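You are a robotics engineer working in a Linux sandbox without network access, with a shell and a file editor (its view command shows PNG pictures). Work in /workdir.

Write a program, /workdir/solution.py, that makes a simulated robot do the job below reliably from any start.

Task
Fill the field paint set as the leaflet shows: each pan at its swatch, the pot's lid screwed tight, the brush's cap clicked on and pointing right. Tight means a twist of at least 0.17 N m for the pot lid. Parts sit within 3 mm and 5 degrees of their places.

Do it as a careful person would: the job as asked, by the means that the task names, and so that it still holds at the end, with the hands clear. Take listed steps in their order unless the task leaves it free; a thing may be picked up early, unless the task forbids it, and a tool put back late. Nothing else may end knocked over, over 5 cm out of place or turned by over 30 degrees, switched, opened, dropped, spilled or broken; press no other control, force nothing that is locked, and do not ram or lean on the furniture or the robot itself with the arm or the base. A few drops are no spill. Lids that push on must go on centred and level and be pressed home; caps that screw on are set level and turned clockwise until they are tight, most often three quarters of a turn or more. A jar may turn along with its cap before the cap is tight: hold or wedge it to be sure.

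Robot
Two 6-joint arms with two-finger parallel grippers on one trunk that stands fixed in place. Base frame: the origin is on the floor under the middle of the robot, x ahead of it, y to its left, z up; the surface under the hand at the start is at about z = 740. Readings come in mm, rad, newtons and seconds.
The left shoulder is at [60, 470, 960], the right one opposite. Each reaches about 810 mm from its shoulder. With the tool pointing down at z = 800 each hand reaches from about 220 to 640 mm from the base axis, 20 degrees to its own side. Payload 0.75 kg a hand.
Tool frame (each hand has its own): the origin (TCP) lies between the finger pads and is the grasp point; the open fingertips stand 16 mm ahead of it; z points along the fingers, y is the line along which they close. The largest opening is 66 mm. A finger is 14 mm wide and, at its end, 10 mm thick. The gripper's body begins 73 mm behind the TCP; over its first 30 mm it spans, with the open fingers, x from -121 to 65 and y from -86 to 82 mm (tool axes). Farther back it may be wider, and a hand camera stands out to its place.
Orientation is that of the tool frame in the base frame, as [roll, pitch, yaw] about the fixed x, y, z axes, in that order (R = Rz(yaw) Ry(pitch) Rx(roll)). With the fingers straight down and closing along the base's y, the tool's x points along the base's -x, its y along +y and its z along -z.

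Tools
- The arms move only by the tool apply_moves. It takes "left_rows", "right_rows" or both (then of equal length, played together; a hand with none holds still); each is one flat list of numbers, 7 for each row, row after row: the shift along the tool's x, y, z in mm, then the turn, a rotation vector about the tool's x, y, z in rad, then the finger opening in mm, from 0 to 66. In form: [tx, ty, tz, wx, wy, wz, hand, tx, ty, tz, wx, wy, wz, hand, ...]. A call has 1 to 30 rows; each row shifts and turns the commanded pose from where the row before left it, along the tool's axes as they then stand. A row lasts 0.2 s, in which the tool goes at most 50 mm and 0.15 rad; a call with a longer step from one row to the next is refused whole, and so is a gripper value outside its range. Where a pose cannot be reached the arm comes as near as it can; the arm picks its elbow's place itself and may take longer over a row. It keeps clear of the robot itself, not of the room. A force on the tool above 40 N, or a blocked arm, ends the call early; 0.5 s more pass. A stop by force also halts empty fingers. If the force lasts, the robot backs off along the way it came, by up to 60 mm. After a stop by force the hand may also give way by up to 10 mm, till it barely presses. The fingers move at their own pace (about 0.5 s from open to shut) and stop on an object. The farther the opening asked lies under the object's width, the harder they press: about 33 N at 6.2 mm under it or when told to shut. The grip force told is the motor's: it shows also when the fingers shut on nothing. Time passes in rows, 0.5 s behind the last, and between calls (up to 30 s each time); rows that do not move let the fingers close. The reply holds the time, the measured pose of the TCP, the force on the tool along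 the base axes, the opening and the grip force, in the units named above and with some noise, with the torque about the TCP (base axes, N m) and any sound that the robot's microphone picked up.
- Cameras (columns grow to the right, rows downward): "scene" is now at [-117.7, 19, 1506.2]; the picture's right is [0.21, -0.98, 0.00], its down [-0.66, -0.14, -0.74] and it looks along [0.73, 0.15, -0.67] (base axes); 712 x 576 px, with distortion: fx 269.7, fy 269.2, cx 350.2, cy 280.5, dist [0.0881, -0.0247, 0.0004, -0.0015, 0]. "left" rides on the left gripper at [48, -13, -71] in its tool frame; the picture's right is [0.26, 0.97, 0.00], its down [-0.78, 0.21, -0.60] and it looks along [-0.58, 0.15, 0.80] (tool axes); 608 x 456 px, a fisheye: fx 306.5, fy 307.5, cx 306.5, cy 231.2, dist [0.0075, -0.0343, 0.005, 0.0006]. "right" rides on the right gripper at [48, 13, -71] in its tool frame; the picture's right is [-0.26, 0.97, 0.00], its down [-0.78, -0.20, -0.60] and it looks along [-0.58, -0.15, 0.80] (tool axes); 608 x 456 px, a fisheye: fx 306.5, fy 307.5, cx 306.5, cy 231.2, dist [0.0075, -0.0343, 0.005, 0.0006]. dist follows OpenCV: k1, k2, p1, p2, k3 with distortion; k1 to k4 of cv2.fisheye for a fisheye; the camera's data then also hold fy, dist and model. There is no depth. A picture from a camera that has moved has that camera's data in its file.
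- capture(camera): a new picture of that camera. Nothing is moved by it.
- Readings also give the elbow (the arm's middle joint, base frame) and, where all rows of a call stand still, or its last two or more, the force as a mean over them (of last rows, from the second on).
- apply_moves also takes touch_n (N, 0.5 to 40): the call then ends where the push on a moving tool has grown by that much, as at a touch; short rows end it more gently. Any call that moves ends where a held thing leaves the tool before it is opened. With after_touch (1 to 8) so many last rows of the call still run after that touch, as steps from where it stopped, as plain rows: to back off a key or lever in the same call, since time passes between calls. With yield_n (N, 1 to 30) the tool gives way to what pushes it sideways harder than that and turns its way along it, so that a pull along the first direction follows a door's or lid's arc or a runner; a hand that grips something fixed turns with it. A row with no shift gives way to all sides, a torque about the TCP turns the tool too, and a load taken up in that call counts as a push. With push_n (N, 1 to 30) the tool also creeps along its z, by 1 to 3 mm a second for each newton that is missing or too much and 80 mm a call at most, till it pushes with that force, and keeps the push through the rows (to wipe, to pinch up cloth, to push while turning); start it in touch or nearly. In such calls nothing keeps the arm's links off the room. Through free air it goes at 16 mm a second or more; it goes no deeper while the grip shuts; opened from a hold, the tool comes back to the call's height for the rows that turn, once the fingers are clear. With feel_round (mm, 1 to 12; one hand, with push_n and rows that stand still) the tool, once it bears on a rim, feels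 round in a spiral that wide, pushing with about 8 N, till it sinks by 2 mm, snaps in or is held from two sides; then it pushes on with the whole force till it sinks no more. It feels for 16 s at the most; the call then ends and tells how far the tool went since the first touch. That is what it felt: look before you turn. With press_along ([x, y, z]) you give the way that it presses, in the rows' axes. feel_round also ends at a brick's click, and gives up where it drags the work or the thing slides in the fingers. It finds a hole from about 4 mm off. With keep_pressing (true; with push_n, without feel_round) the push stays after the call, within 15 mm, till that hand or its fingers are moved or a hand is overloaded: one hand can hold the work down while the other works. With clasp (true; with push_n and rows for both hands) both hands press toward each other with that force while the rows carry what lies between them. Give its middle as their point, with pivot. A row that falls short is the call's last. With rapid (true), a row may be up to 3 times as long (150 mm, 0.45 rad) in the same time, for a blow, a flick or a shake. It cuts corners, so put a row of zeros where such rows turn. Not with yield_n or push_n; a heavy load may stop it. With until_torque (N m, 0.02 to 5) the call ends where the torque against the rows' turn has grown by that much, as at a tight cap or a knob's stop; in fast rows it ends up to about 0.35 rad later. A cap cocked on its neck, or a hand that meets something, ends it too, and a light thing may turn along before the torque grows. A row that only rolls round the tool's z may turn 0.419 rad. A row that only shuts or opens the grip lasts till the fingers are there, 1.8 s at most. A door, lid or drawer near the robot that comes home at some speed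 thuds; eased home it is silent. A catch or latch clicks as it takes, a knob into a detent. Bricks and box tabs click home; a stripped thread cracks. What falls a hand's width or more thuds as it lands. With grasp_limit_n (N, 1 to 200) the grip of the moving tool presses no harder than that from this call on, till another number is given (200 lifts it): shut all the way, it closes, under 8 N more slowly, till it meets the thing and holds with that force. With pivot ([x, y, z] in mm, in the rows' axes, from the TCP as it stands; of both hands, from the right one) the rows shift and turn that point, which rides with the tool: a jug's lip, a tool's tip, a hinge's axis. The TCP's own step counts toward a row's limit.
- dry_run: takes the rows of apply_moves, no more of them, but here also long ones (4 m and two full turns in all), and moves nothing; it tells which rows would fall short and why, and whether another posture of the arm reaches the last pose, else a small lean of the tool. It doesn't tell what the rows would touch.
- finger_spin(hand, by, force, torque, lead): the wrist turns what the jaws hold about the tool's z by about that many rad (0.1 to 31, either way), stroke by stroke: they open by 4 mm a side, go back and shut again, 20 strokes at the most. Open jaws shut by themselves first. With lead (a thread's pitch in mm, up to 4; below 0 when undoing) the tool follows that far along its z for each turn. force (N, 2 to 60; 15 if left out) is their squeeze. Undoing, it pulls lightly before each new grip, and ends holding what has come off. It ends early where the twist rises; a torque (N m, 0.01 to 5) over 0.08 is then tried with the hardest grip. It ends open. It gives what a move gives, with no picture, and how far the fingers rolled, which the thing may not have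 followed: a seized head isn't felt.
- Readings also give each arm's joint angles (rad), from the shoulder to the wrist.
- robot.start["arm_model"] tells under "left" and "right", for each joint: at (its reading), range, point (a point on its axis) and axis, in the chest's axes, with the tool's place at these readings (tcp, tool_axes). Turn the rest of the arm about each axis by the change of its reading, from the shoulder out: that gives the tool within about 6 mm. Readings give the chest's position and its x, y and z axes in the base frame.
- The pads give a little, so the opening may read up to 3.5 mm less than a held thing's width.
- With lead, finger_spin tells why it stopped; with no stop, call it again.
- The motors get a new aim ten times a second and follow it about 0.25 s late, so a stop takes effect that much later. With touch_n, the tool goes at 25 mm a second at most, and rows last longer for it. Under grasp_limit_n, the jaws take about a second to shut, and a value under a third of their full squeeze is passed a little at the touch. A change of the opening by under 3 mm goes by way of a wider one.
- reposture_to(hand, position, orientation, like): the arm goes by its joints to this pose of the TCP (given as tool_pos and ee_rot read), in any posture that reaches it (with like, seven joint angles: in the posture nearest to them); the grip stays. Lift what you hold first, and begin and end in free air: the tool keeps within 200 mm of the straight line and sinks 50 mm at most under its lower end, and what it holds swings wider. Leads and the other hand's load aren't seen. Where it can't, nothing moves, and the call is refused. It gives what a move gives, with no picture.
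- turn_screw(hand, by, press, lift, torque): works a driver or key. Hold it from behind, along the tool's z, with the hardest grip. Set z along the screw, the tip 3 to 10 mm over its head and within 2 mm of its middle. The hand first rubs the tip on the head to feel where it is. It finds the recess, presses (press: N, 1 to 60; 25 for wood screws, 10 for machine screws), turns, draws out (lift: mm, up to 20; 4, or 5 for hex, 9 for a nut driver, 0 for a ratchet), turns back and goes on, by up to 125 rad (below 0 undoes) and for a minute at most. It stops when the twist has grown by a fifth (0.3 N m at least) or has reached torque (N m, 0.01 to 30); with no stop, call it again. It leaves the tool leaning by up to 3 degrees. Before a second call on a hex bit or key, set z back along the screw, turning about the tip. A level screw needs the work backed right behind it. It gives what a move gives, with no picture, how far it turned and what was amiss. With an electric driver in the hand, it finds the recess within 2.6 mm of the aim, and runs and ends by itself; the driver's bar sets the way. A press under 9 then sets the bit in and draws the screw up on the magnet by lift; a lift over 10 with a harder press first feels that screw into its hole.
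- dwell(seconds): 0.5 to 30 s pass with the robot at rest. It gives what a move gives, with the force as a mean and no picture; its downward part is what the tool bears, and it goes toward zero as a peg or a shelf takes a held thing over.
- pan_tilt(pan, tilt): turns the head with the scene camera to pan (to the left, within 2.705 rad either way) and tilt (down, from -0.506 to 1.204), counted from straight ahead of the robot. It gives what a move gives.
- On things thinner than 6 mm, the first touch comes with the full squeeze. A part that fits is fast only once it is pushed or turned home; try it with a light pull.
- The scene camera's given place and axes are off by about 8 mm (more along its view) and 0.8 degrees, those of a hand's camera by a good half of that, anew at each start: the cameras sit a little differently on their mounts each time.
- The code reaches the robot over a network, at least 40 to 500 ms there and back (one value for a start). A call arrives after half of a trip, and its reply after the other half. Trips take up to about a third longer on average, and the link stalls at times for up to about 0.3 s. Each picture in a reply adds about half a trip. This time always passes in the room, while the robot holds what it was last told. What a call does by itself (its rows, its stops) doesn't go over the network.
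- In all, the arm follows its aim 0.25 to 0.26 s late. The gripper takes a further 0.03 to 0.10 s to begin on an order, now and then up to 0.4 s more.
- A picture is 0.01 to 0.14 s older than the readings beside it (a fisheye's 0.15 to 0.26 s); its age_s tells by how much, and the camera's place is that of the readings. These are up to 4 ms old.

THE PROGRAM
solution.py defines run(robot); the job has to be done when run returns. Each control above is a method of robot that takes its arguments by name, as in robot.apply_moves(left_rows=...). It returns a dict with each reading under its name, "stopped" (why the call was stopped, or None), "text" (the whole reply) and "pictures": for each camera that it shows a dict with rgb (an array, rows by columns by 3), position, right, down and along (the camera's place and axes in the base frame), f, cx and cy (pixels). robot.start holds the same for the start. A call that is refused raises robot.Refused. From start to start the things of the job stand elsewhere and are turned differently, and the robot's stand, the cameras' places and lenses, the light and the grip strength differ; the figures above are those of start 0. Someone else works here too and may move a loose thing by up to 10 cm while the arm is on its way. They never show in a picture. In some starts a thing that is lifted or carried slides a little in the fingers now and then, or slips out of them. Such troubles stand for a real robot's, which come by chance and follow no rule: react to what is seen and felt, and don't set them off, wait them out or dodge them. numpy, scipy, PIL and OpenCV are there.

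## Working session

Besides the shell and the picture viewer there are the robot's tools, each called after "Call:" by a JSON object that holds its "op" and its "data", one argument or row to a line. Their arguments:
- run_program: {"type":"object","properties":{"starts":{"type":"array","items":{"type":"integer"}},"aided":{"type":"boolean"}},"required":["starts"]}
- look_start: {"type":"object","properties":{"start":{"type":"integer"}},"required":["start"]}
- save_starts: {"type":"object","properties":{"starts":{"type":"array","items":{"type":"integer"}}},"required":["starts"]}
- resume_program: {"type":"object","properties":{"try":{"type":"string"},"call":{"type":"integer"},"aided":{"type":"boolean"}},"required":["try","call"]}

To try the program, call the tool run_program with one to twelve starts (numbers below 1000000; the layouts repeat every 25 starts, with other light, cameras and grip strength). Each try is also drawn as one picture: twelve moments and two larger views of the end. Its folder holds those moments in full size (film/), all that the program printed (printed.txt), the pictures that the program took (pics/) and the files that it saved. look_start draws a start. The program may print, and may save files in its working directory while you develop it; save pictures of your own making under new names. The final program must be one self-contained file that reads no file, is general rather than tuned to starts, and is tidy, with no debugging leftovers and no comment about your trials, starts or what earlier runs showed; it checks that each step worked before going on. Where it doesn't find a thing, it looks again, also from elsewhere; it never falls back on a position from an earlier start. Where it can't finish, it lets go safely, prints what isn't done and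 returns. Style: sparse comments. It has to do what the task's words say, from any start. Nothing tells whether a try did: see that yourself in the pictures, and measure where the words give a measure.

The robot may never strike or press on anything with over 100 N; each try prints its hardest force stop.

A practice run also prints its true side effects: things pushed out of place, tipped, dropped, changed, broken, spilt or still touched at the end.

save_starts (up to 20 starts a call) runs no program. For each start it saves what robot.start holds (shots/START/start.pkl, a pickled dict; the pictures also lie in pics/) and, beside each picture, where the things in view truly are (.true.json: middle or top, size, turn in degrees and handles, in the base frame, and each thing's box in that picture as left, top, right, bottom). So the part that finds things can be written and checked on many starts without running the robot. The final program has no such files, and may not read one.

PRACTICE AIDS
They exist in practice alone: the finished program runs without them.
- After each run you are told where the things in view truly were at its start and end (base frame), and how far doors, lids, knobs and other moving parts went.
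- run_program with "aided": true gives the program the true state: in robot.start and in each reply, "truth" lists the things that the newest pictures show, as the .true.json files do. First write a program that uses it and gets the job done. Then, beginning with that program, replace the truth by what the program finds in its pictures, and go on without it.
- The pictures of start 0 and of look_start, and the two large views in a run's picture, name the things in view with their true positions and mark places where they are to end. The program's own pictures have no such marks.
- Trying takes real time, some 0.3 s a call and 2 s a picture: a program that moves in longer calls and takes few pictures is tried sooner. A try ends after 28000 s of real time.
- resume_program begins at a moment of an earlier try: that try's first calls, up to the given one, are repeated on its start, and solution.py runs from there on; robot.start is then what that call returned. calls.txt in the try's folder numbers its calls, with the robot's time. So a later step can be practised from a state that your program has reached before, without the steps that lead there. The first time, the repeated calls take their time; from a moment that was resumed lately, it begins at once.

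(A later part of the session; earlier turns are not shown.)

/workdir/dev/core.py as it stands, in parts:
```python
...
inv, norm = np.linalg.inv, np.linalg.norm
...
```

View /workdir/runs/030_start219/film.png

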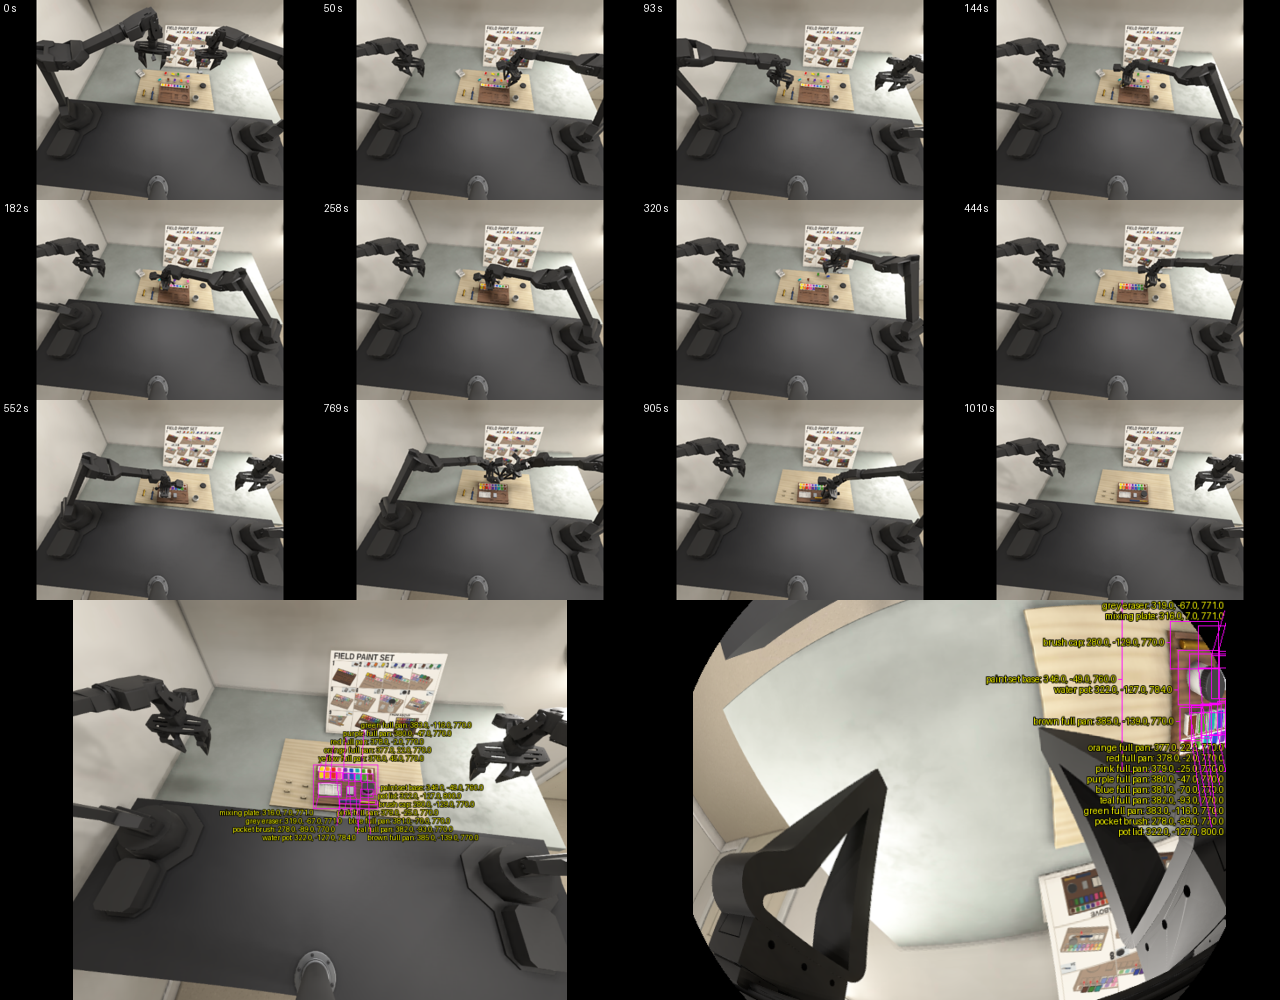

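```bash
cd /workdir/dev; cat > m30.py <<'EOF'
import numpy as np,sys
# base x,y,yaw; 9 pans x,y,z,yaw; plate; eraser; pot; brush; lid; cap
R={
219:"346 -49 -87|376 45 770 -87|377 22 770 -87|378 -2 770 -87|379 -25 770 -87|380 -47 770 -87|381 -70 770 -87|382 -93 770 92|383 -116 770 -87|385 -139 770 -87|316 7 771 93|319 -67 771 -88|322 -127 784 91|278 -89 770 -177|322 -127 800 -147|280 -129 770 -177",
224:"385 53 -89|417 146 770 91|417 123 770 -89|418 100 770 -89|418 77 770 -89|419 54 770 -89|419 31 770 -89|420 8 770 -89|420 -15 770 -88|421 -37 770 -89|355 111 771 91|357 36 771 91|358 -23 784 90|314 14 770 -178|358 -23 800 -105|315 -25 770 -178",
201:"380 11 -89|414 103 770 -89|414 80 770 -89|414 57 770 91|414 34 770 91|415 11 770 -89|415 -12 770 91|415 -35 770 -88|415 -58 770 91|415 -81 770 -90|351 69 771 91|352 -6 771 -89|353 -65 784 19|310 -27 770 -179|353 -65 800 50|311 -67 770 -179",
204:"352 -103 96|328 -199 770 96|326 -176 770 96|323 -153 770 96|321 -130 770 -84|318 -107 770 -84|316 -85 770 96|313 -62 770 96|311 -39 770 -84|309 -16 770 -84|387 -158 771 -84|378 -83 771 -84|372 -25 784 -146|419 -58 770 6|372 -25 800 -14|415 -19 770 6",
200:"384 93 -94|424 183 770 -94|423 159 770 -94|421 137 770 86|420 114 770 86|418 91 770 -94|417 68 770 -94|415 45 770 -94|413 22 770 86|412 -1 770 -94|360 153 771 86|355 78 771 -94|351 20 784 -8|310 60 770 176|351 20 800 56|308 21 770 176",
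202:"394 -58 -91|429 33 770 89|429 10 770 -91|429 -13 770 -91|428 -36 770 89|428 -59 770 -91|427 -82 770 -91|427 -105 770 -91|426 -128 770 89|425 -151 770 -91|367 1 771 89|366 -75 771 89|364 -135 784 19|322 -95 770 179|364 -135 800 139|321 -134 770 179",
203:"383 -18 -92|420 73 770 -93|419 50 770 88|419 26 770 88|418 4 770 88|417 -20 770 -92|417 -43 770 -92|416 -65 770 88|415 -88 770 -92|414 -111 770 88|357 40 771 -92|355 -35 771 89|353 -94 784 -141|312 -54 770 178|353 -94 800 48|311 -93 770 178",
205:"385 67 -89|418 159 770 -89|418 136 770 91|419 113 770 91|419 90 770 -89|419 67 770 91|419 44 770 -89|419 21 770 91|420 -2 770 -89|420 -25 770 -89|356 125 771 91|357 49 771 -90|358 -10 784 65|315 28 770 -179|358 -10 800 -32|315 -11 770 -179",
206:"373 4 -88|404 96 770 -88|405 73 770 -88|405 51 770 -88|406 27 770 92|407 5 770 -88|407 -18 770 -88|408 -42 770 -88|409 -64 770 92|410 -87 770 -87|343 61 771 -88|345 -15 771 92|348 -74 784 174|304 -36 770 -178|348 -74 800 90|305 -75 770 -178",
207:"375 6 -88|405 99 770 -88|406 76 770 -88|407 53 770 -88|408 30 770 92|409 7 770 -88|410 -16 770 92|410 -39 770 92|411 -62 770 92|412 -85 770 -88|345 63 771 -88|347 -11 771 -88|349 -71 784 41|305 -34 770 -178|349 -71 800 -31|307 -73 770 -178",
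208:"336 -56 -88|368 37 770 -88|369 14 770 -88|369 -9 770 92|370 -32 770 -88|370 -55 770 92|371 -77 770 92|372 -100 770 -88|372 -124 770 92|373 -146 770 -88|306 1 771 92|309 -74 771 92|311 -132 784 -106|266 -95 770 -178|311 -132 800 89|268 -135 770 -178",
209:"346 -65 -86|372 29 770 -86|374 6 770 94|376 -17 770 -86|377 -40 770 -86|379 -63 770 -86|381 -86 770 -86|383 -109 770 -86|384 -131 770 -86|386 -154 770 -86|313 -10 771 -86|319 -85 771 95|324 -143 784 -118|278 -108 770 -176|324 -143 800 -66|281 -147 770 -176"}
seats=[((i-4)*23,34) for i in range(9)]+[(-58,-28),(17,-28),(76,-28),(37.5,-71),(76,-28),(76.8,-71)]
for k,v in R.items():
    p=[np.array(x.split(),float) for x in v.split('|')]; b=p[0]; a=np.radians(b[2]); M=np.array([[np.cos(a),-np.sin(a)],[np.sin(a),np.cos(a)]])
    off=np.array([(q[:2]-b[:2])@M-s for q,s in zip(p[1:],seats)])
    ang=[(q[3]-b[2]+90)%180-90 for q in p[1:12]]
    print(k,'max off %.1f'%np.linalg.norm(off[[0,1,2,3,4,5,6,7,8,9,10,11,13]],axis=1).max(),'max turn',np.abs(ang).max(),'brush',off[12].round(1),'cap',off[14].round(1),'brush-cap %.1f'%np.linalg.norm(p[13][:2]-p[15][:2]),'lid-pot turn',(p[14][3]-p[12][3])%360)
EOF
python3 m30.py; ls ../runs/030_start219/pics | tail -6
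python3 - <<'EOF'
import glob
from PIL import Image, ImageDraw
runs=sorted(glob.glob('/workdir/runs/030_start*'))
W,H=456,342
im=Image.new('RGB',(W*4,H*3))
for i,r in enumerate(runs):
    f=sorted(glob.glob(r+'/pics/*.png')+glob.glob(r+'/pics/*.jpg'))[-1]
    t=Image.open(f).convert('RGB').resize((W,H)); ImageDraw.Draw(t).text((4,4),r[-3:],fill=(255,255,0)); im.paste(t,(i%4*W,i//4*H))
im.save('/workdir/dev/ends30.png')
EOF
```

```text
219 max off 1.1 max turn 1.0 brush [-1.1  1. ] cap [-0.4  0.9] brush-cap 40.0 lid-pot turn 122.0
224 max off 1.4 max turn 1.0 brush [ 0.3 -0.7] cap [-0.  -0.4] brush-cap 39.0 lid-pot turn 165.0
201 max off 1.7 max turn 1.0 brush [-0.7  0.3] cap [-0.   0.6] brush-cap 40.0 lid-pot turn 31.0
204 max off 1.3 max turn 0.0 brush [ 0.3 -0.3] cap [ 0.2 -0.4] brush-cap 39.2 lid-pot turn 132.0
200 max off 0.9 max turn 0.0 brush [ 0.6 -0.5] cap [0.3 0.2] brush-cap 39.1 lid-pot turn 64.0
202 max off 1.6 max turn 0.0 brush [ 0.8 -0.3] cap [ 0.5 -0.7] brush-cap 39.0 lid-pot turn 120.0
203 max off 1.2 max turn 1.0 brush [1.  1.3] cap [0.7 1.7] brush-cap 39.0 lid-pot turn 189.0
205 max off 1.0 max turn 1.0 brush [0.3 0.3] cap [-0.  -0.4] brush-cap 39.0 lid-pot turn 263.0
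206 max off 1.3 max turn 1.0 brush [0.1 0.6] cap [-0.2  0.3] brush-cap 39.0 lid-pot turn 276.0
207 max off 1.1 max turn 0.0 brush [ 0.  -0.4] cap [-0.2  0.3] brush-cap 39.1 lid-pot turn 288.0
208 max off 1.4 max turn 0.0 brush [-1.  -0.3] cap [-0.2  0.3] brush-cap 40.0 lid-pot turn 195.0
209 max off 1.5 max turn 1.0 brush [0.7 0.2] cap [0.5 0.4] brush-cap 39.1 lid-pot turn 52.0
470_left.json
470_left.png
473_right.json
473_right.png
475_right.json
475_right.png
```

View /workdir/dev/ends30.png

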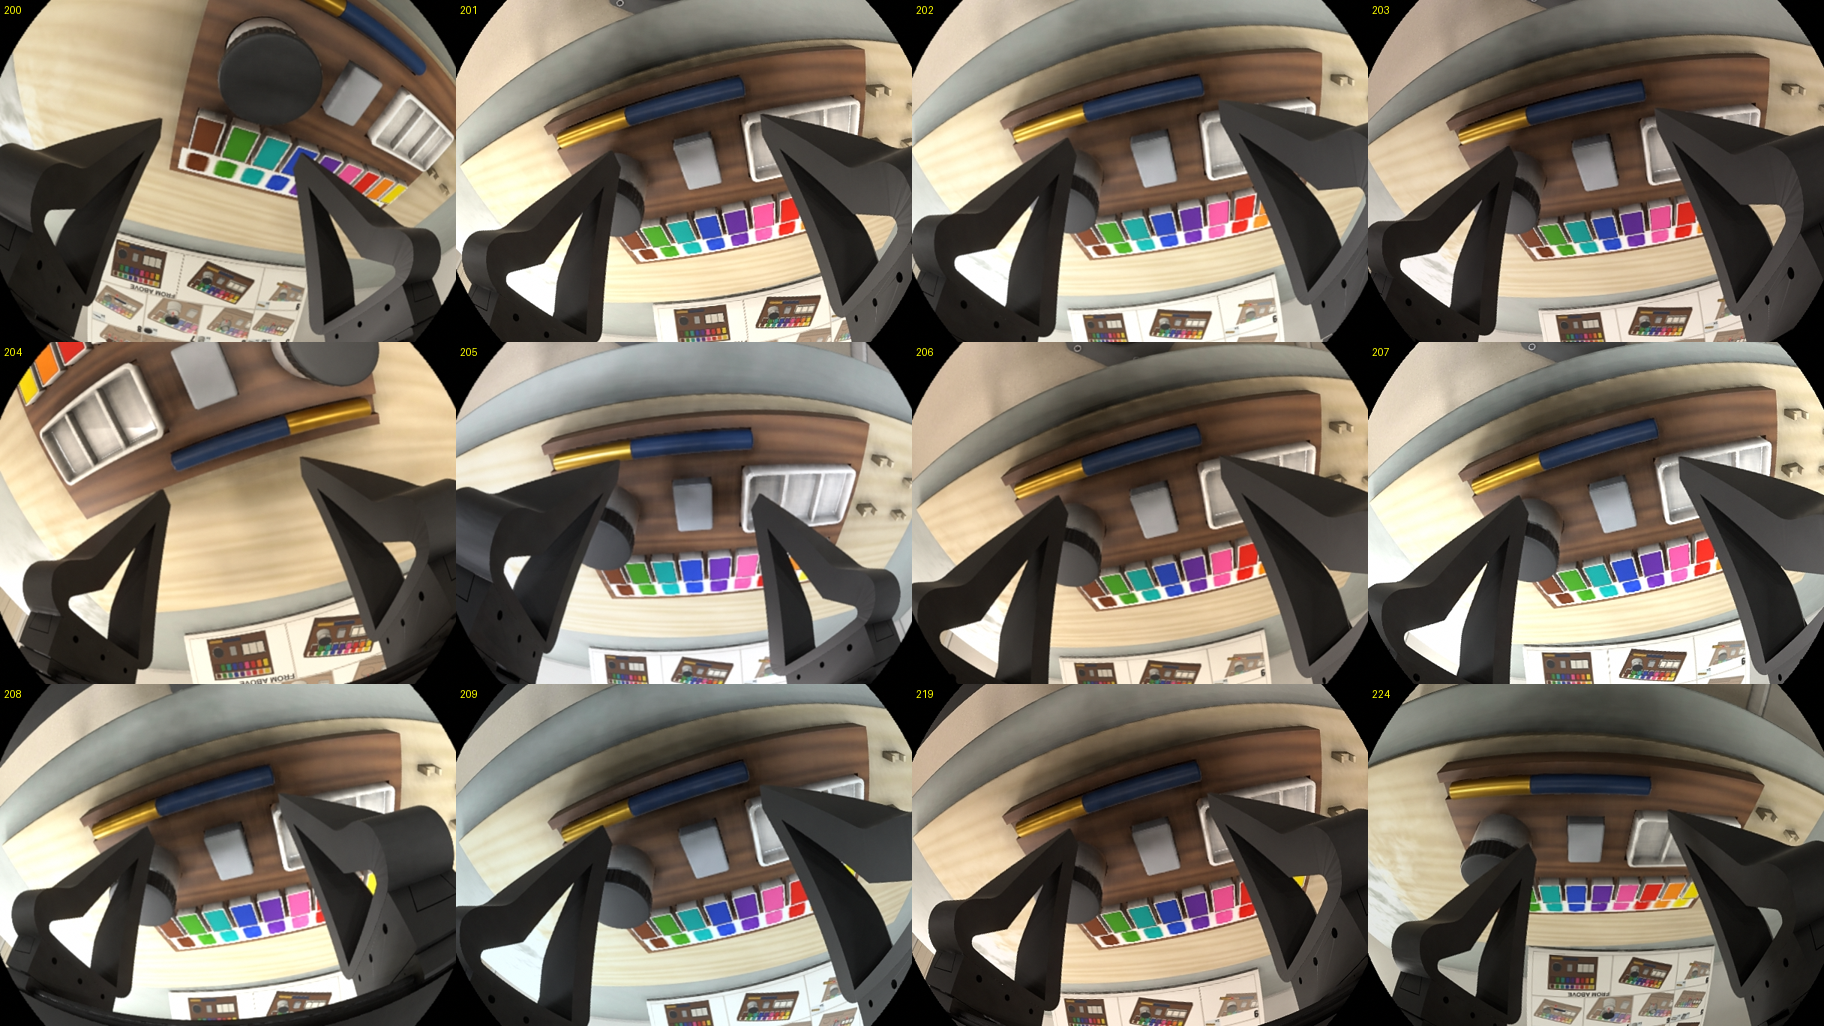

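```bash
cd /workdir/runs; for d in 030_start*; do echo $d $(awk '{ $1="";$2="";$3=""; print }' $d/calls.txt | sort | uniq -c | tr '\n' ';' | tr -s ' '); done; cat 030_start219/pics/470_left.json | head -c 900; cmp 030_start219/solution.py ../solution.py && echo same
```

```text
030_start200 404 apply_moves; 117 capture;
030_start201 373 apply_moves; 103 capture;
030_start202 360 apply_moves; 101 capture;
030_start203 349 apply_moves; 95 capture;
030_start204 384 apply_moves; 105 capture;
030_start205 425 apply_moves; 115 capture;
030_start206 378 apply_moves; 103 capture;
030_start207 385 apply_moves; 109 capture;
030_start208 366 apply_moves; 105 capture;
030_start209 398 apply_moves; 111 capture;
030_start219 334 apply_moves; 94 capture;
030_start224 362 apply_moves; 101 capture;
{"position": [331.0, -22.3, 894.5], "right": [-0.5964, 0.8027, -0.0116], "down": [0.6202, 0.4699, 0.6282], "along": [0.5096, 0.3674, -0.778], "f": 306.5, "cx": 306.5, "cy": 231.2, "fy": 307.5, "dist": [0.0075, -0.0343, 0.005, 0.0006], "model": "fisheye", "age_s": 0.198}same
```

Call:
{"op": "run_program", "data": {
  "starts": [210,211,212,213,214,215,216,217,218,220,221,222],
  "aided": false
}}

```text
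start 210: the program ran to its end; ended at 1174 s after 505 calls; force stops 0; side effects: none; picture: runs/031_start210/film.png
truly, at the start (base frame, mm): paint set base middle [388.0, -30.0, 760.0], turned -88.0 degrees; yellow full pan middle [582.0, 2.0, 757.0], turned -79.0 degrees; orange full pan middle [504.0, -80.0, 757.0], turned 158.0 degrees; red full pan middle [566.0, 77.0, 757.0], turned 177.0 degrees; pink full pan middle [521.0, -130.0, 757.0], turned -84.0 degrees; purple full pan middle [533.0, -31.0, 757.0], turned -78.0 degrees; blue full pan middle [572.0, -161.0, 757.0], turned 169.0 degrees; teal full pan middle [515.0, 78.0, 757.0], turned -79.0 degrees; green full pan middle [603.0, -49.0, 757.0], turned -31.0 degrees; brown full pan middle [517.0, 26.0, 757.0], turned -84.0 degrees; mixing plate middle [401.0, 262.0, 756.0], turned 36.0 degrees; grey eraser middle [533.0, -220.0, 758.0], turned -22.0 degrees; water pot middle [375.0, -265.0, 771.0], turned 104.0 degrees; pocket brush middle [372.0, 129.0, 765.0], turned -88.0 degrees; pot lid middle [448.0, -186.0, 757.0], turned -164.0 degrees; brush cap middle [364.0, 194.0, 765.0], turned -88.0 degrees
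truly, at the end (base frame, mm): paint set base middle [388.0, -22.0, 760.0], turned -86.0 degrees; yellow full pan middle [415.0, 73.0, 770.0], turned -86.0 degrees; orange full pan middle [417.0, 50.0, 770.0], turned -86.0 degrees; red full pan middle [419.0, 27.0, 770.0], turned 94.0 degrees; pink full pan middle [420.0, 4.0, 770.0], turned -86.0 degrees; purple full pan middle [422.0, -19.0, 770.0], turned -86.0 degrees; blue full pan middle [423.0, -42.0, 770.0], turned -86.0 degrees; teal full pan middle [425.0, -65.0, 770.0], turned -86.0 degrees; green full pan middle [427.0, -87.0, 770.0], turned -86.0 degrees; brown full pan middle [429.0, -110.0, 770.0], turned -86.0 degrees; mixing plate middle [355.0, 34.0, 771.0], turned -86.0 degrees; grey eraser middle [361.0, -41.0, 771.0], turned 94.0 degrees; water pot middle [365.0, -99.0, 784.0], turned -91.0 degrees; pocket brush middle [320.0, -64.0, 770.0], turned -176.0 degrees; pot lid middle [365.0, -99.0, 800.0], turned -179.0 degrees; brush cap middle [323.0, -104.0, 770.0], turned -176.0 degrees
The paint set is filled.

start 211: the program ran to its end; ended at 1025 s after 460 calls; force stops 0; side effects: none; picture: runs/031_start211/film.png
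truly, at the start (base frame, mm): paint set base middle [390.0, -10.0, 760.0], turned -90.0 degrees; yellow full pan middle [585.0, 16.0, 757.0], turned -81.0 degrees; orange full pan middle [506.0, -75.0, 757.0], turned -17.0 degrees; red full pan middle [578.0, 116.0, 757.0], turned -71.0 degrees; pink full pan middle [521.0, -165.0, 757.0], turned 31.0 degrees; purple full pan middle [526.0, -20.0, 757.0], turned -47.0 degrees; blue full pan middle [561.0, -106.0, 757.0], turned -70.0 degrees; teal full pan middle [520.0, 94.0, 757.0], turned -81.0 degrees; green full pan middle [585.0, -36.0, 757.0], turned -86.0 degrees; brown full pan middle [513.0, 31.0, 757.0], turned -152.0 degrees; mixing plate middle [335.0, 303.0, 754.0], turned 129.0 degrees; grey eraser middle [302.0, -229.0, 758.0], turned -84.0 degrees; water pot middle [371.0, -194.0, 771.0], turned -93.0 degrees; pocket brush middle [378.0, 149.0, 765.0], turned -90.0 degrees; pot lid middle [434.0, -257.0, 757.0], turned -158.0 degrees; brush cap middle [372.0, 214.0, 765.0], turned -90.0 degrees
truly, at the end (base frame, mm): paint set base middle [391.0, -2.0, 760.0], turned -89.0 degrees; yellow full pan middle [423.0, 90.0, 770.0], turned -89.0 degrees; orange full pan middle [424.0, 67.0, 770.0], turned 90.0 degrees; red full pan middle [424.0, 44.0, 770.0], turned -90.0 degrees; pink full pan middle [424.0, 21.0, 770.0], turned 90.0 degrees; purple full pan middle [424.0, -2.0, 770.0], turned -89.0 degrees; blue full pan middle [424.0, -25.0, 770.0], turned -89.0 degrees; teal full pan middle [425.0, -48.0, 770.0], turned -89.0 degrees; green full pan middle [425.0, -70.0, 770.0], turned 91.0 degrees; brown full pan middle [425.0, -93.0, 770.0], turned -89.0 degrees; mixing plate middle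 [361.0, 56.0, 771.0], turned 91.0 degrees; grey eraser middle [363.0, -20.0, 771.0], turned -89.0 degrees; water pot middle [363.0, -78.0, 784.0], turned 137.0 degrees; pocket brush middle [320.0, -41.0, 770.0], turned -179.0 degrees; pot lid middle [363.0, -78.0, 800.0], turned -108.0 degrees; brush cap middle [321.0, -80.0, 770.0], turned -179.0 degrees
The paint set is filled.

start 212: the program ran to its end; ended at 1144 s after 478 calls; force stops 0; side effects: none; picture: runs/031_start212/film.png
truly, at the start (base frame, mm): paint set base middle [340.0, -60.0, 760.0], turned -90.0 degrees; yellow full pan middle [535.0, -34.0, 757.0], turned -81.0 degrees; orange full pan middle [470.0, -112.0, 757.0], turned -81.0 degrees; red full pan middle [535.0, 18.0, 757.0], turned -104.0 degrees; pink full pan middle [515.0, -195.0, 757.0], turned 83.0 degrees; purple full pan middle [470.0, -60.0, 757.0], turned -104.0 degrees; blue full pan middle [535.0, -138.0, 757.0], turned -104.0 degrees; teal full pan middle [470.0, 44.0, 757.0], turned -81.0 degrees; green full pan middle [535.0, -86.0, 757.0], turned -86.0 degrees; brown full pan middle [470.0, -8.0, 757.0], turned -86.0 degrees; mixing plate middle [557.0, 131.0, 758.0], turned -83.0 degrees; grey eraser middle [464.0, -181.0, 758.0], turned 148.0 degrees; water pot middle [241.0, -249.0, 771.0], turned 14.0 degrees; pocket brush middle [328.0, 99.0, 765.0], turned -90.0 degrees; pot lid middle [443.0, -302.0, 757.0], turned -49.0 degrees; brush cap middle [322.0, 164.0, 765.0], turned -90.0 degrees
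truly, at the end (base frame, mm): paint set base middle [340.0, -51.0, 760.0], turned -88.0 degrees; yellow full pan middle [371.0, 42.0, 770.0], turned -88.0 degrees; orange full pan middle [372.0, 19.0, 770.0], turned -88.0 degrees; red full pan middle [372.0, -4.0, 770.0], turned 92.0 degrees; pink full pan middle [373.0, -27.0, 770.0], turned 92.0 degrees; purple full pan middle [374.0, -49.0, 770.0], turned -88.0 degrees; blue full pan middle [375.0, -73.0, 770.0], turned -88.0 degrees; teal full pan middle [376.0, -95.0, 770.0], turned -88.0 degrees; green full pan middle [377.0, -119.0, 770.0], turned -88.0 degrees; brown full pan middle [378.0, -141.0, 770.0], turned -88.0 degrees; mixing plate middle [310.0, 6.0, 771.0], turned -88.0 degrees; grey eraser middle [313.0, -69.0, 771.0], turned 93.0 degrees; water pot middle [315.0, -129.0, 784.0], turned -93.0 degrees; pocket brush middle [271.0, -91.0, 770.0], turned -178.0 degrees; pot lid middle [315.0, -129.0, 800.0], turned 27.0 degrees; brush cap middle [272.0, -130.0, 770.0], turned -178.0 degrees
The paint set is filled.

start 213: the program ran to its end; ended at 911 s after 446 calls; force stops 0; side effects: none; picture: runs/031_start213/film.png
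truly, at the start (base frame, mm): paint set base middle [340.0, -60.0, 760.0], turned -90.0 degrees; yellow full pan middle [519.0, -36.0, 757.0], turned -75.0 degrees; orange full pan middle [470.0, -112.0, 757.0], turned -81.0 degrees; red full pan middle [545.0, 16.0, 757.0], turned -24.0 degrees; pink full pan middle [470.0, -164.0, 757.0], turned -86.0 degrees; purple full pan middle [470.0, -60.0, 757.0], turned -104.0 degrees; blue full pan middle [499.0, -213.0, 757.0], turned 56.0 degrees; teal full pan middle [470.0, 44.0, 757.0], turned -81.0 degrees; green full pan middle [535.0, -86.0, 757.0], turned -86.0 degrees; brown full pan middle [470.0, -8.0, 757.0], turned -86.0 degrees; mixing plate middle [411.0, 168.0, 758.0], turned -45.0 degrees; grey eraser middle [521.0, -361.0, 747.0], turned 172.0 degrees; water pot middle [347.0, -272.0, 771.0], turned 81.0 degrees; pocket brush middle [328.0, 99.0, 765.0], turned -90.0 degrees; pot lid middle [455.0, -286.0, 757.0], turned -106.0 degrees; brush cap middle [322.0, 164.0, 765.0], turned -90.0 degrees
truly, at the end (base frame, mm): paint set base middle [345.0, -53.0, 760.0], turned -88.0 degrees; yellow full pan middle [375.0, 41.0, 770.0], turned -88.0 degrees; orange full pan middle [376.0, 18.0, 770.0], turned -88.0 degrees; red full pan middle [377.0, -5.0, 770.0], turned -88.0 degrees; pink full pan middle [378.0, -28.0, 770.0], turned -88.0 degrees; purple full pan middle [379.0, -51.0, 770.0], turned -88.0 degrees; blue full pan middle [380.0, -74.0, 770.0], turned 92.0 degrees; teal full pan middle [381.0, -97.0, 770.0], turned -88.0 degrees; green full pan middle [381.0, -120.0, 770.0], turned -88.0 degrees; brown full pan middle [383.0, -143.0, 770.0], turned -87.0 degrees; mixing plate middle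 [315.0, 5.0, 771.0], turned -88.0 degrees; grey eraser middle [318.0, -71.0, 771.0], turned 92.0 degrees; water pot middle [320.0, -130.0, 784.0], turned -105.0 degrees; pocket brush middle [276.0, -93.0, 770.0], turned -178.0 degrees; pot lid middle [320.0, -130.0, 800.0], turned -107.0 degrees; brush cap middle [277.0, -132.0, 770.0], turned -178.0 degrees
The paint set is filled.

start 214: the program ran to its end; ended at 989 s after 470 calls; force stops 0; side effects: none; picture: runs/031_start214/film.png
truly, at the start (base frame, mm): paint set base middle [381.0, -5.0, 760.0], turned -92.0 degrees; yellow full pan middle [573.0, 59.0, 757.0], turned -36.0 degrees; orange full pan middle [494.0, -108.0, 757.0], turned -142.0 degrees; red full pan middle [577.0, 123.0, 757.0], turned -169.0 degrees; pink full pan middle [547.0, -167.0, 757.0], turned 158.0 degrees; purple full pan middle [511.0, -10.0, 757.0], turned -106.0 degrees; blue full pan middle [569.0, -109.0, 757.0], turned 112.0 degrees; teal full pan middle [515.0, 94.0, 757.0], turned -83.0 degrees; green full pan middle [574.0, 17.0, 757.0], turned 80.0 degrees; brown full pan middle [513.0, 42.0, 757.0], turned -88.0 degrees; mixing plate middle [505.0, 265.0, 758.0], turned 163.0 degrees; grey eraser middle [523.0, -225.0, 758.0], turned -77.0 degrees; water pot middle [311.0, -223.0, 771.0], turned -2.0 degrees; pocket brush middle [375.0, 155.0, 765.0], turned -92.0 degrees; pot lid middle [406.0, -248.0, 757.0], turned 13.0 degrees; brush cap middle [372.0, 220.0, 765.0], turned -92.0 degrees
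truly, at the end (base frame, mm): paint set base middle [379.0, 5.0, 760.0], turned -91.0 degrees; yellow full pan middle [414.0, 97.0, 770.0], turned 89.0 degrees; orange full pan middle [413.0, 74.0, 770.0], turned -91.0 degrees; red full pan middle [413.0, 51.0, 770.0], turned -91.0 degrees; pink full pan middle [413.0, 28.0, 770.0], turned -91.0 degrees; purple full pan middle [413.0, 5.0, 770.0], turned -91.0 degrees; blue full pan middle [412.0, -18.0, 770.0], turned -91.0 degrees; teal full pan middle [412.0, -41.0, 770.0], turned -91.0 degrees; green full pan middle [412.0, -64.0, 770.0], turned 89.0 degrees; brown full pan middle [411.0, -87.0, 770.0], turned -91.0 degrees; mixing plate middle [351.0, 64.0, 771.0], turned 89.0 degrees; grey eraser middle [350.0, -11.0, 771.0], turned -91.0 degrees; water pot middle [350.0, -71.0, 784.0], turned -123.0 degrees; pocket brush middle [307.0, -31.0, 770.0], turned 179.0 degrees; pot lid middle [350.0, -71.0, 800.0], turned 72.0 degrees; brush cap middle [307.0, -70.0, 770.0], turned 179.0 degrees
The paint set is filled.

start 215: the program ran to its end; ended at 990 s after 497 calls; force stops 0; side effects: none; picture: runs/031_start215/film.png
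truly, at the start (base frame, mm): paint set base middle [391.0, -34.0, 760.0], turned -94.0 degrees; yellow full pan middle [605.0, -40.0, 757.0], turned -159.0 degrees; orange full pan middle [516.0, -95.0, 757.0], turned -85.0 degrees; red full pan middle [591.0, 30.0, 757.0], turned -108.0 degrees; pink full pan middle [513.0, -147.0, 757.0], turned -90.0 degrees; purple full pan middle [533.0, -42.0, 757.0], turned -149.0 degrees; blue full pan middle [554.0, -186.0, 757.0], turned 153.0 degrees; teal full pan middle [528.0, 61.0, 757.0], turned -85.0 degrees; green full pan middle [564.0, -131.0, 757.0], turned 106.0 degrees; brown full pan middle [524.0, 9.0, 757.0], turned -90.0 degrees; mixing plate middle [562.0, 228.0, 758.0], turned 90.0 degrees; grey eraser middle [438.0, -334.0, 752.0], turned 100.0 degrees; water pot middle [394.0, -191.0, 771.0], turned -168.0 degrees; pocket brush middle [390.0, 126.0, 765.0], turned -94.0 degrees; pot lid middle [473.0, -200.0, 757.0], turned 82.0 degrees; brush cap middle [389.0, 191.0, 765.0], turned -94.0 degrees
truly, at the end (base frame, mm): paint set base middle [392.0, -20.0, 760.0], turned -93.0 degrees; yellow full pan middle [430.0, 70.0, 770.0], turned -93.0 degrees; orange full pan middle [429.0, 47.0, 770.0], turned -93.0 degrees; red full pan middle [428.0, 24.0, 770.0], turned -93.0 degrees; pink full pan middle [427.0, 1.0, 770.0], turned -93.0 degrees; purple full pan middle [426.0, -22.0, 770.0], turned -93.0 degrees; blue full pan middle [425.0, -45.0, 770.0], turned -93.0 degrees; teal full pan middle [424.0, -68.0, 770.0], turned -93.0 degrees; green full pan middle [423.0, -90.0, 770.0], turned 87.0 degrees; brown full pan middle [422.0, -113.0, 770.0], turned -93.0 degrees; mixing plate middle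 [366.0, 39.0, 771.0], turned 87.0 degrees; grey eraser middle [364.0, -36.0, 771.0], turned -92.0 degrees; water pot middle [361.0, -94.0, 784.0], turned 80.0 degrees; pocket brush middle [320.0, -55.0, 770.0], turned 178.0 degrees; pot lid middle [361.0, -94.0, 800.0], turned 158.0 degrees; brush cap middle [318.0, -94.0, 770.0], turned 178.0 degrees
The paint set is filled.

start 216: the program ran to its end; ended at 1144 s after 489 calls; force stops 0; side effects: none; picture: runs/031_start216/film.png
truly, at the start (base frame, mm): paint set base middle [390.0, -10.0, 760.0], turned -90.0 degrees; yellow full pan middle [585.0, 16.0, 757.0], turned -81.0 degrees; orange full pan middle [514.0, -91.0, 757.0], turned -160.0 degrees; red full pan middle [585.0, 68.0, 757.0], turned -104.0 degrees; pink full pan middle [550.0, -144.0, 757.0], turned -165.0 degrees; purple full pan middle [520.0, -10.0, 757.0], turned -104.0 degrees; blue full pan middle [593.0, -194.0, 757.0], turned -22.0 degrees; teal full pan middle [506.0, 78.0, 757.0], turned -91.0 degrees; green full pan middle [572.0, -77.0, 757.0], turned -152.0 degrees; brown full pan middle [520.0, 42.0, 757.0], turned -86.0 degrees; mixing plate middle [452.0, 261.0, 758.0], turned 110.0 degrees; grey eraser middle [282.0, -223.0, 755.0], turned 107.0 degrees; water pot middle [347.0, -252.0, 771.0], turned 85.0 degrees; pocket brush middle [378.0, 149.0, 765.0], turned -90.0 degrees; pot lid middle [461.0, -259.0, 757.0], turned 118.0 degrees; brush cap middle [372.0, 214.0, 765.0], turned -90.0 degrees
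truly, at the end (base frame, mm): paint set base middle [384.0, -5.0, 760.0], turned -88.0 degrees; yellow full pan middle [414.0, 88.0, 770.0], turned -88.0 degrees; orange full pan middle [415.0, 65.0, 770.0], turned -88.0 degrees; red full pan middle [416.0, 42.0, 770.0], turned 92.0 degrees; pink full pan middle [417.0, 19.0, 770.0], turned -88.0 degrees; purple full pan middle [417.0, -4.0, 770.0], turned -88.0 degrees; blue full pan middle [418.0, -27.0, 770.0], turned 92.0 degrees; teal full pan middle [419.0, -50.0, 770.0], turned -88.0 degrees; green full pan middle [419.0, -73.0, 770.0], turned -88.0 degrees; brown full pan middle [420.0, -96.0, 770.0], turned -88.0 degrees; mixing plate middle [353.0, 52.0, 771.0], turned 92.0 degrees; grey eraser middle [357.0, -23.0, 771.0], turned 92.0 degrees; water pot middle [357.0, -82.0, 784.0], turned -41.0 degrees; pocket brush middle [315.0, -45.0, 770.0], turned -178.0 degrees; pot lid middle [357.0, -82.0, 800.0], turned -177.0 degrees; brush cap middle [316.0, -84.0, 770.0], turned -178.0 degrees
The paint set is filled.

start 217: the program ran to its end; ended at 1105 s after 479 calls; force stops 0; side effects: none; picture: runs/031_start217/film.png
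truly, at the start (base frame, mm): paint set base middle [387.0, -16.0, 760.0], turned -89.0 degrees; yellow full pan middle [582.0, 14.0, 757.0], turned -80.0 degrees; orange full pan middle [518.0, -65.0, 757.0], turned -80.0 degrees; red full pan middle [608.0, 92.0, 757.0], turned -96.0 degrees; pink full pan middle [539.0, -114.0, 757.0], turned 31.0 degrees; purple full pan middle [517.0, -13.0, 757.0], turned -103.0 degrees; blue full pan middle [558.0, -163.0, 757.0], turned -38.0 degrees; teal full pan middle [515.0, 91.0, 757.0], turned -80.0 degrees; green full pan middle [586.0, -77.0, 757.0], turned -115.0 degrees; brown full pan middle [516.0, 39.0, 757.0], turned -85.0 degrees; mixing plate middle [584.0, 262.0, 758.0], turned 65.0 degrees; grey eraser middle [377.0, -216.0, 758.0], turned -161.0 degrees; water pot middle [305.0, -197.0, 771.0], turned -159.0 degrees; pocket brush middle [372.0, 144.0, 765.0], turned -89.0 degrees; pot lid middle [441.0, -262.0, 757.0], turned -159.0 degrees; brush cap middle [365.0, 208.0, 765.0], turned -89.0 degrees
truly, at the end (base frame, mm): paint set base middle [382.0, -6.0, 760.0], turned -89.0 degrees; yellow full pan middle [415.0, 87.0, 770.0], turned -89.0 degrees; orange full pan middle [415.0, 64.0, 770.0], turned -89.0 degrees; red full pan middle [415.0, 41.0, 770.0], turned 92.0 degrees; pink full pan middle [416.0, 18.0, 770.0], turned 92.0 degrees; purple full pan middle [416.0, -5.0, 770.0], turned -88.0 degrees; blue full pan middle [417.0, -28.0, 770.0], turned 91.0 degrees; teal full pan middle [418.0, -51.0, 770.0], turned -89.0 degrees; green full pan middle [418.0, -74.0, 770.0], turned -89.0 degrees; brown full pan middle [419.0, -97.0, 770.0], turned 91.0 degrees; mixing plate middle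 [353.0, 51.0, 771.0], turned -89.0 degrees; grey eraser middle [355.0, -24.0, 771.0], turned -88.0 degrees; water pot middle [356.0, -82.0, 784.0], turned 118.0 degrees; pocket brush middle [312.0, -45.0, 770.0], turned -179.0 degrees; pot lid middle [356.0, -82.0, 800.0], turned -56.0 degrees; brush cap middle [313.0, -84.0, 770.0], turned -179.0 degrees
The paint set is filled.

start 218: the program ran to its end; ended at 1043 s after 492 calls; force stops 0; side effects: none; picture: runs/031_start218/film.png
truly, at the start (base frame, mm): paint set base middle [391.0, -15.0, 760.0], turned -93.0 degrees; yellow full pan middle [587.0, 2.0, 757.0], turned -84.0 degrees; orange full pan middle [528.0, -130.0, 757.0], turned -43.0 degrees; red full pan middle [604.0, 85.0, 757.0], turned -66.0 degrees; pink full pan middle [514.0, -185.0, 757.0], turned -14.0 degrees; purple full pan middle [540.0, -27.0, 757.0], turned -98.0 degrees; blue full pan middle [576.0, -172.0, 757.0], turned -97.0 degrees; teal full pan middle [538.0, 107.0, 757.0], turned -74.0 degrees; green full pan middle [601.0, -108.0, 757.0], turned -136.0 degrees; brown full pan middle [523.0, 31.0, 757.0], turned -89.0 degrees; mixing plate middle [560.0, 282.0, 754.0], turned -54.0 degrees; grey eraser middle [600.0, -227.0, 758.0], turned 174.0 degrees; water pot middle [363.0, -236.0, 771.0], turned 64.0 degrees; pocket brush middle [386.0, 145.0, 765.0], turned -93.0 degrees; pot lid middle [464.0, -231.0, 757.0], turned 0.0 degrees; brush cap middle [384.0, 210.0, 765.0], turned -93.0 degrees
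truly, at the end (base frame, mm): paint set base middle [391.0, -9.0, 760.0], turned -90.0 degrees; yellow full pan middle [426.0, 83.0, 770.0], turned -90.0 degrees; orange full pan middle [426.0, 60.0, 770.0], turned 90.0 degrees; red full pan middle [425.0, 37.0, 770.0], turned -90.0 degrees; pink full pan middle [425.0, 14.0, 770.0], turned 89.0 degrees; purple full pan middle [425.0, -9.0, 770.0], turned -91.0 degrees; blue full pan middle [425.0, -32.0, 770.0], turned -91.0 degrees; teal full pan middle [424.0, -55.0, 770.0], turned -91.0 degrees; green full pan middle [424.0, -78.0, 770.0], turned -90.0 degrees; brown full pan middle [424.0, -101.0, 770.0], turned -90.0 degrees; mixing plate middle [363.0, 49.0, 771.0], turned -90.0 degrees; grey eraser middle [362.0, -25.0, 771.0], turned -90.0 degrees; water pot middle [362.0, -84.0, 784.0], turned -56.0 degrees; pocket brush middle [319.0, -46.0, 770.0], turned 179.0 degrees; pot lid middle [362.0, -84.0, 800.0], turned 69.0 degrees; brush cap middle [318.0, -85.0, 770.0], turned 179.0 degrees
The paint set is filled.

start 220: the program ran to its end; ended at 3929 s after 1573 calls; force stops 0; side effects: none; picture: runs/031_start220/film.png
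truly, at the start (base frame, mm): paint set base middle [342.0, 22.0, 760.0], turned -89.0 degrees; yellow full pan middle [536.0, 50.0, 757.0], turned -80.0 degrees; orange full pan middle [461.0, -42.0, 757.0], turned -155.0 degrees; red full pan middle [536.0, 102.0, 757.0], turned -103.0 degrees; pink full pan middle [522.0, -120.0, 757.0], turned 63.0 degrees; purple full pan middle [454.0, 20.0, 757.0], turned 23.0 degrees; blue full pan middle [538.0, -54.0, 757.0], turned -103.0 degrees; teal full pan middle [471.0, 128.0, 757.0], turned -80.0 degrees; green full pan middle [537.0, -2.0, 757.0], turned -85.0 degrees; brown full pan middle [471.0, 76.0, 757.0], turned -85.0 degrees; mixing plate middle [417.0, 289.0, 758.0], turned 143.0 degrees; grey eraser middle [419.0, -265.0, 755.0], turned -26.0 degrees; water pot middle [323.0, -146.0, 771.0], turned 14.0 degrees; pocket brush middle [328.0, 181.0, 765.0], turned -89.0 degrees; pot lid middle [414.0, -141.0, 757.0], turned -83.0 degrees; brush cap middle [321.0, 246.0, 765.0], turned -89.0 degrees
truly, at the end (base frame, mm): paint set base middle [335.0, 27.0, 760.0], turned -90.0 degrees; yellow full pan middle [368.0, 119.0, 770.0], turned -90.0 degrees; orange full pan middle [368.0, 96.0, 770.0], turned -90.0 degrees; red full pan middle [368.0, 73.0, 770.0], turned -90.0 degrees; pink full pan middle [368.0, 50.0, 770.0], turned 90.0 degrees; purple full pan middle [369.0, 27.0, 770.0], turned 90.0 degrees; blue full pan middle [369.0, 4.0, 770.0], turned -90.0 degrees; teal full pan middle [368.0, -19.0, 770.0], turned -90.0 degrees; green full pan middle [369.0, -42.0, 770.0], turned 90.0 degrees; brown full pan middle [369.0, -65.0, 770.0], turned -90.0 degrees; mixing plate middle [307.0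, 85.0, 771.0], turned 90.0 degrees; grey eraser middle [307.0, 10.0, 771.0], turned -90.0 degrees; water pot middle [307.0, -50.0, 784.0], turned -168.0 degrees; pocket brush middle [263.0, -15.0, 770.0], turned -180.0 degrees; pot lid middle [307.0, -50.0, 800.0], turned -88.0 degrees
Not done: the cap is not in its place. the cap was not found

start 221: the program ran to its end; ended at 1069 s after 459 calls; force stops 0; side effects: none; picture: runs/031_start221/film.png
truly, at the start (base frame, mm): paint set base middle [374.0, -57.0, 760.0], turned -91.0 degrees; yellow full pan middle [570.0, -34.0, 757.0], turned -82.0 degrees; orange full pan middle [503.0, -111.0, 757.0], turned -82.0 degrees; red full pan middle [570.0, 18.0, 757.0], turned -105.0 degrees; pink full pan middle [480.0, -236.0, 757.0], turned 94.0 degrees; purple full pan middle [504.0, -59.0, 757.0], turned -105.0 degrees; blue full pan middle [554.0, -170.0, 757.0], turned -55.0 degrees; teal full pan middle [501.0, 76.0, 757.0], turned -32.0 degrees; green full pan middle [559.0, -115.0, 757.0], turned 115.0 degrees; brown full pan middle [505.0, -7.0, 757.0], turned -87.0 degrees; mixing plate middle [329.0, 261.0, 753.0], turned -126.0 degrees; grey eraser middle [602.0, -166.0, 758.0], turned 165.0 degrees; water pot middle [353.0, -275.0, 771.0], turned -170.0 degrees; pocket brush middle [365.0, 102.0, 765.0], turned -91.0 degrees; pot lid middle [442.0, -302.0, 757.0], turned 72.0 degrees; brush cap middle [359.0, 167.0, 765.0], turned -91.0 degrees
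truly, at the end (base frame, mm): paint set base middle [373.0, -47.0, 760.0], turned -88.0 degrees; yellow full pan middle [404.0, 45.0, 770.0], turned -88.0 degrees; orange full pan middle [405.0, 22.0, 770.0], turned -88.0 degrees; red full pan middle [406.0, -1.0, 770.0], turned 92.0 degrees; pink full pan middle [407.0, -24.0, 770.0], turned 92.0 degrees; purple full pan middle [407.0, -47.0, 770.0], turned -88.0 degrees; blue full pan middle [408.0, -69.0, 770.0], turned 92.0 degrees; teal full pan middle [409.0, -92.0, 770.0], turned -88.0 degrees; green full pan middle [410.0, -115.0, 770.0], turned -88.0 degrees; brown full pan middle [411.0, -138.0, 770.0], turned -88.0 degrees; mixing plate middle [343.0, 10.0, 771.0], turned 92.0 degrees; grey eraser middle [346.0, -66.0, 771.0], turned 92.0 degrees; water pot middle [348.0, -124.0, 784.0], turned 74.0 degrees; pocket brush middle [304.0, -87.0, 770.0], turned -178.0 degrees; pot lid middle [348.0, -124.0, 800.0], turned 147.0 degrees; brush cap middle [305.0, -127.0, 770.0], turned -178.0 degrees
The paint set is filled.

start 222: the program ran to its end; ended at 1098 s after 453 calls; force stops 0; side effects: none; picture: runs/031_start222/film.png
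truly, at the start (base frame, mm): paint set base middle [385.0, -24.0, 760.0], turned -90.0 degrees; yellow full pan middle [609.0, -48.0, 757.0], turned -164.0 degrees; orange full pan middle [515.0, -76.0, 757.0], turned -81.0 degrees; red full pan middle [580.0, 54.0, 757.0], turned -104.0 degrees; pink full pan middle [505.0, -172.0, 757.0], turned 61.0 degrees; purple full pan middle [504.0, -16.0, 757.0], turned -83.0 degrees; blue full pan middle [581.0, -201.0, 757.0], turned 179.0 degrees; teal full pan middle [515.0, 80.0, 757.0], turned -81.0 degrees; green full pan middle [601.0, -97.0, 757.0], turned -83.0 degrees; brown full pan middle [515.0, 28.0, 757.0], turned -86.0 degrees; mixing plate middle [495.0, 248.0, 758.0], turned -141.0 degrees; grey eraser middle [611.0, -301.0, 758.0], turned -43.0 degrees; water pot middle [302.0, -225.0, 771.0], turned -71.0 degrees; pocket brush middle [373.0, 136.0, 765.0], turned -90.0 degrees; pot lid middle [450.0, -224.0, 757.0], turned -90.0 degrees; brush cap middle [367.0, 201.0, 765.0], turned -90.0 degrees
truly, at the end (base frame, mm): paint set base middle [380.0, -11.0, 760.0], turned -89.0 degrees; yellow full pan middle [413.0, 82.0, 770.0], turned -89.0 degrees; orange full pan middle [413.0, 59.0, 770.0], turned -89.0 degrees; red full pan middle [413.0, 36.0, 770.0], turned 91.0 degrees; pink full pan middle [414.0, 13.0, 770.0], turned 91.0 degrees; purple full pan middle [414.0, -10.0, 770.0], turned -90.0 degrees; blue full pan middle [415.0, -33.0, 770.0], turned -88.0 degrees; teal full pan middle [415.0, -56.0, 770.0], turned -89.0 degrees; green full pan middle [416.0, -79.0, 770.0], turned -89.0 degrees; brown full pan middle [416.0, -102.0, 770.0], turned -89.0 degrees; mixing plate middle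 [351.0, 47.0, 771.0], turned 91.0 degrees; grey eraser middle [352.0, -28.0, 771.0], turned 91.0 degrees; water pot middle [354.0, -88.0, 784.0], turned 175.0 degrees; pocket brush middle [310.0, -50.0, 770.0], turned -179.0 degrees; pot lid middle [354.0, -88.0, 800.0], turned -20.0 degrees; brush cap middle [311.0, -89.0, 770.0], turned -179.0 degrees
The paint set is filled.
```

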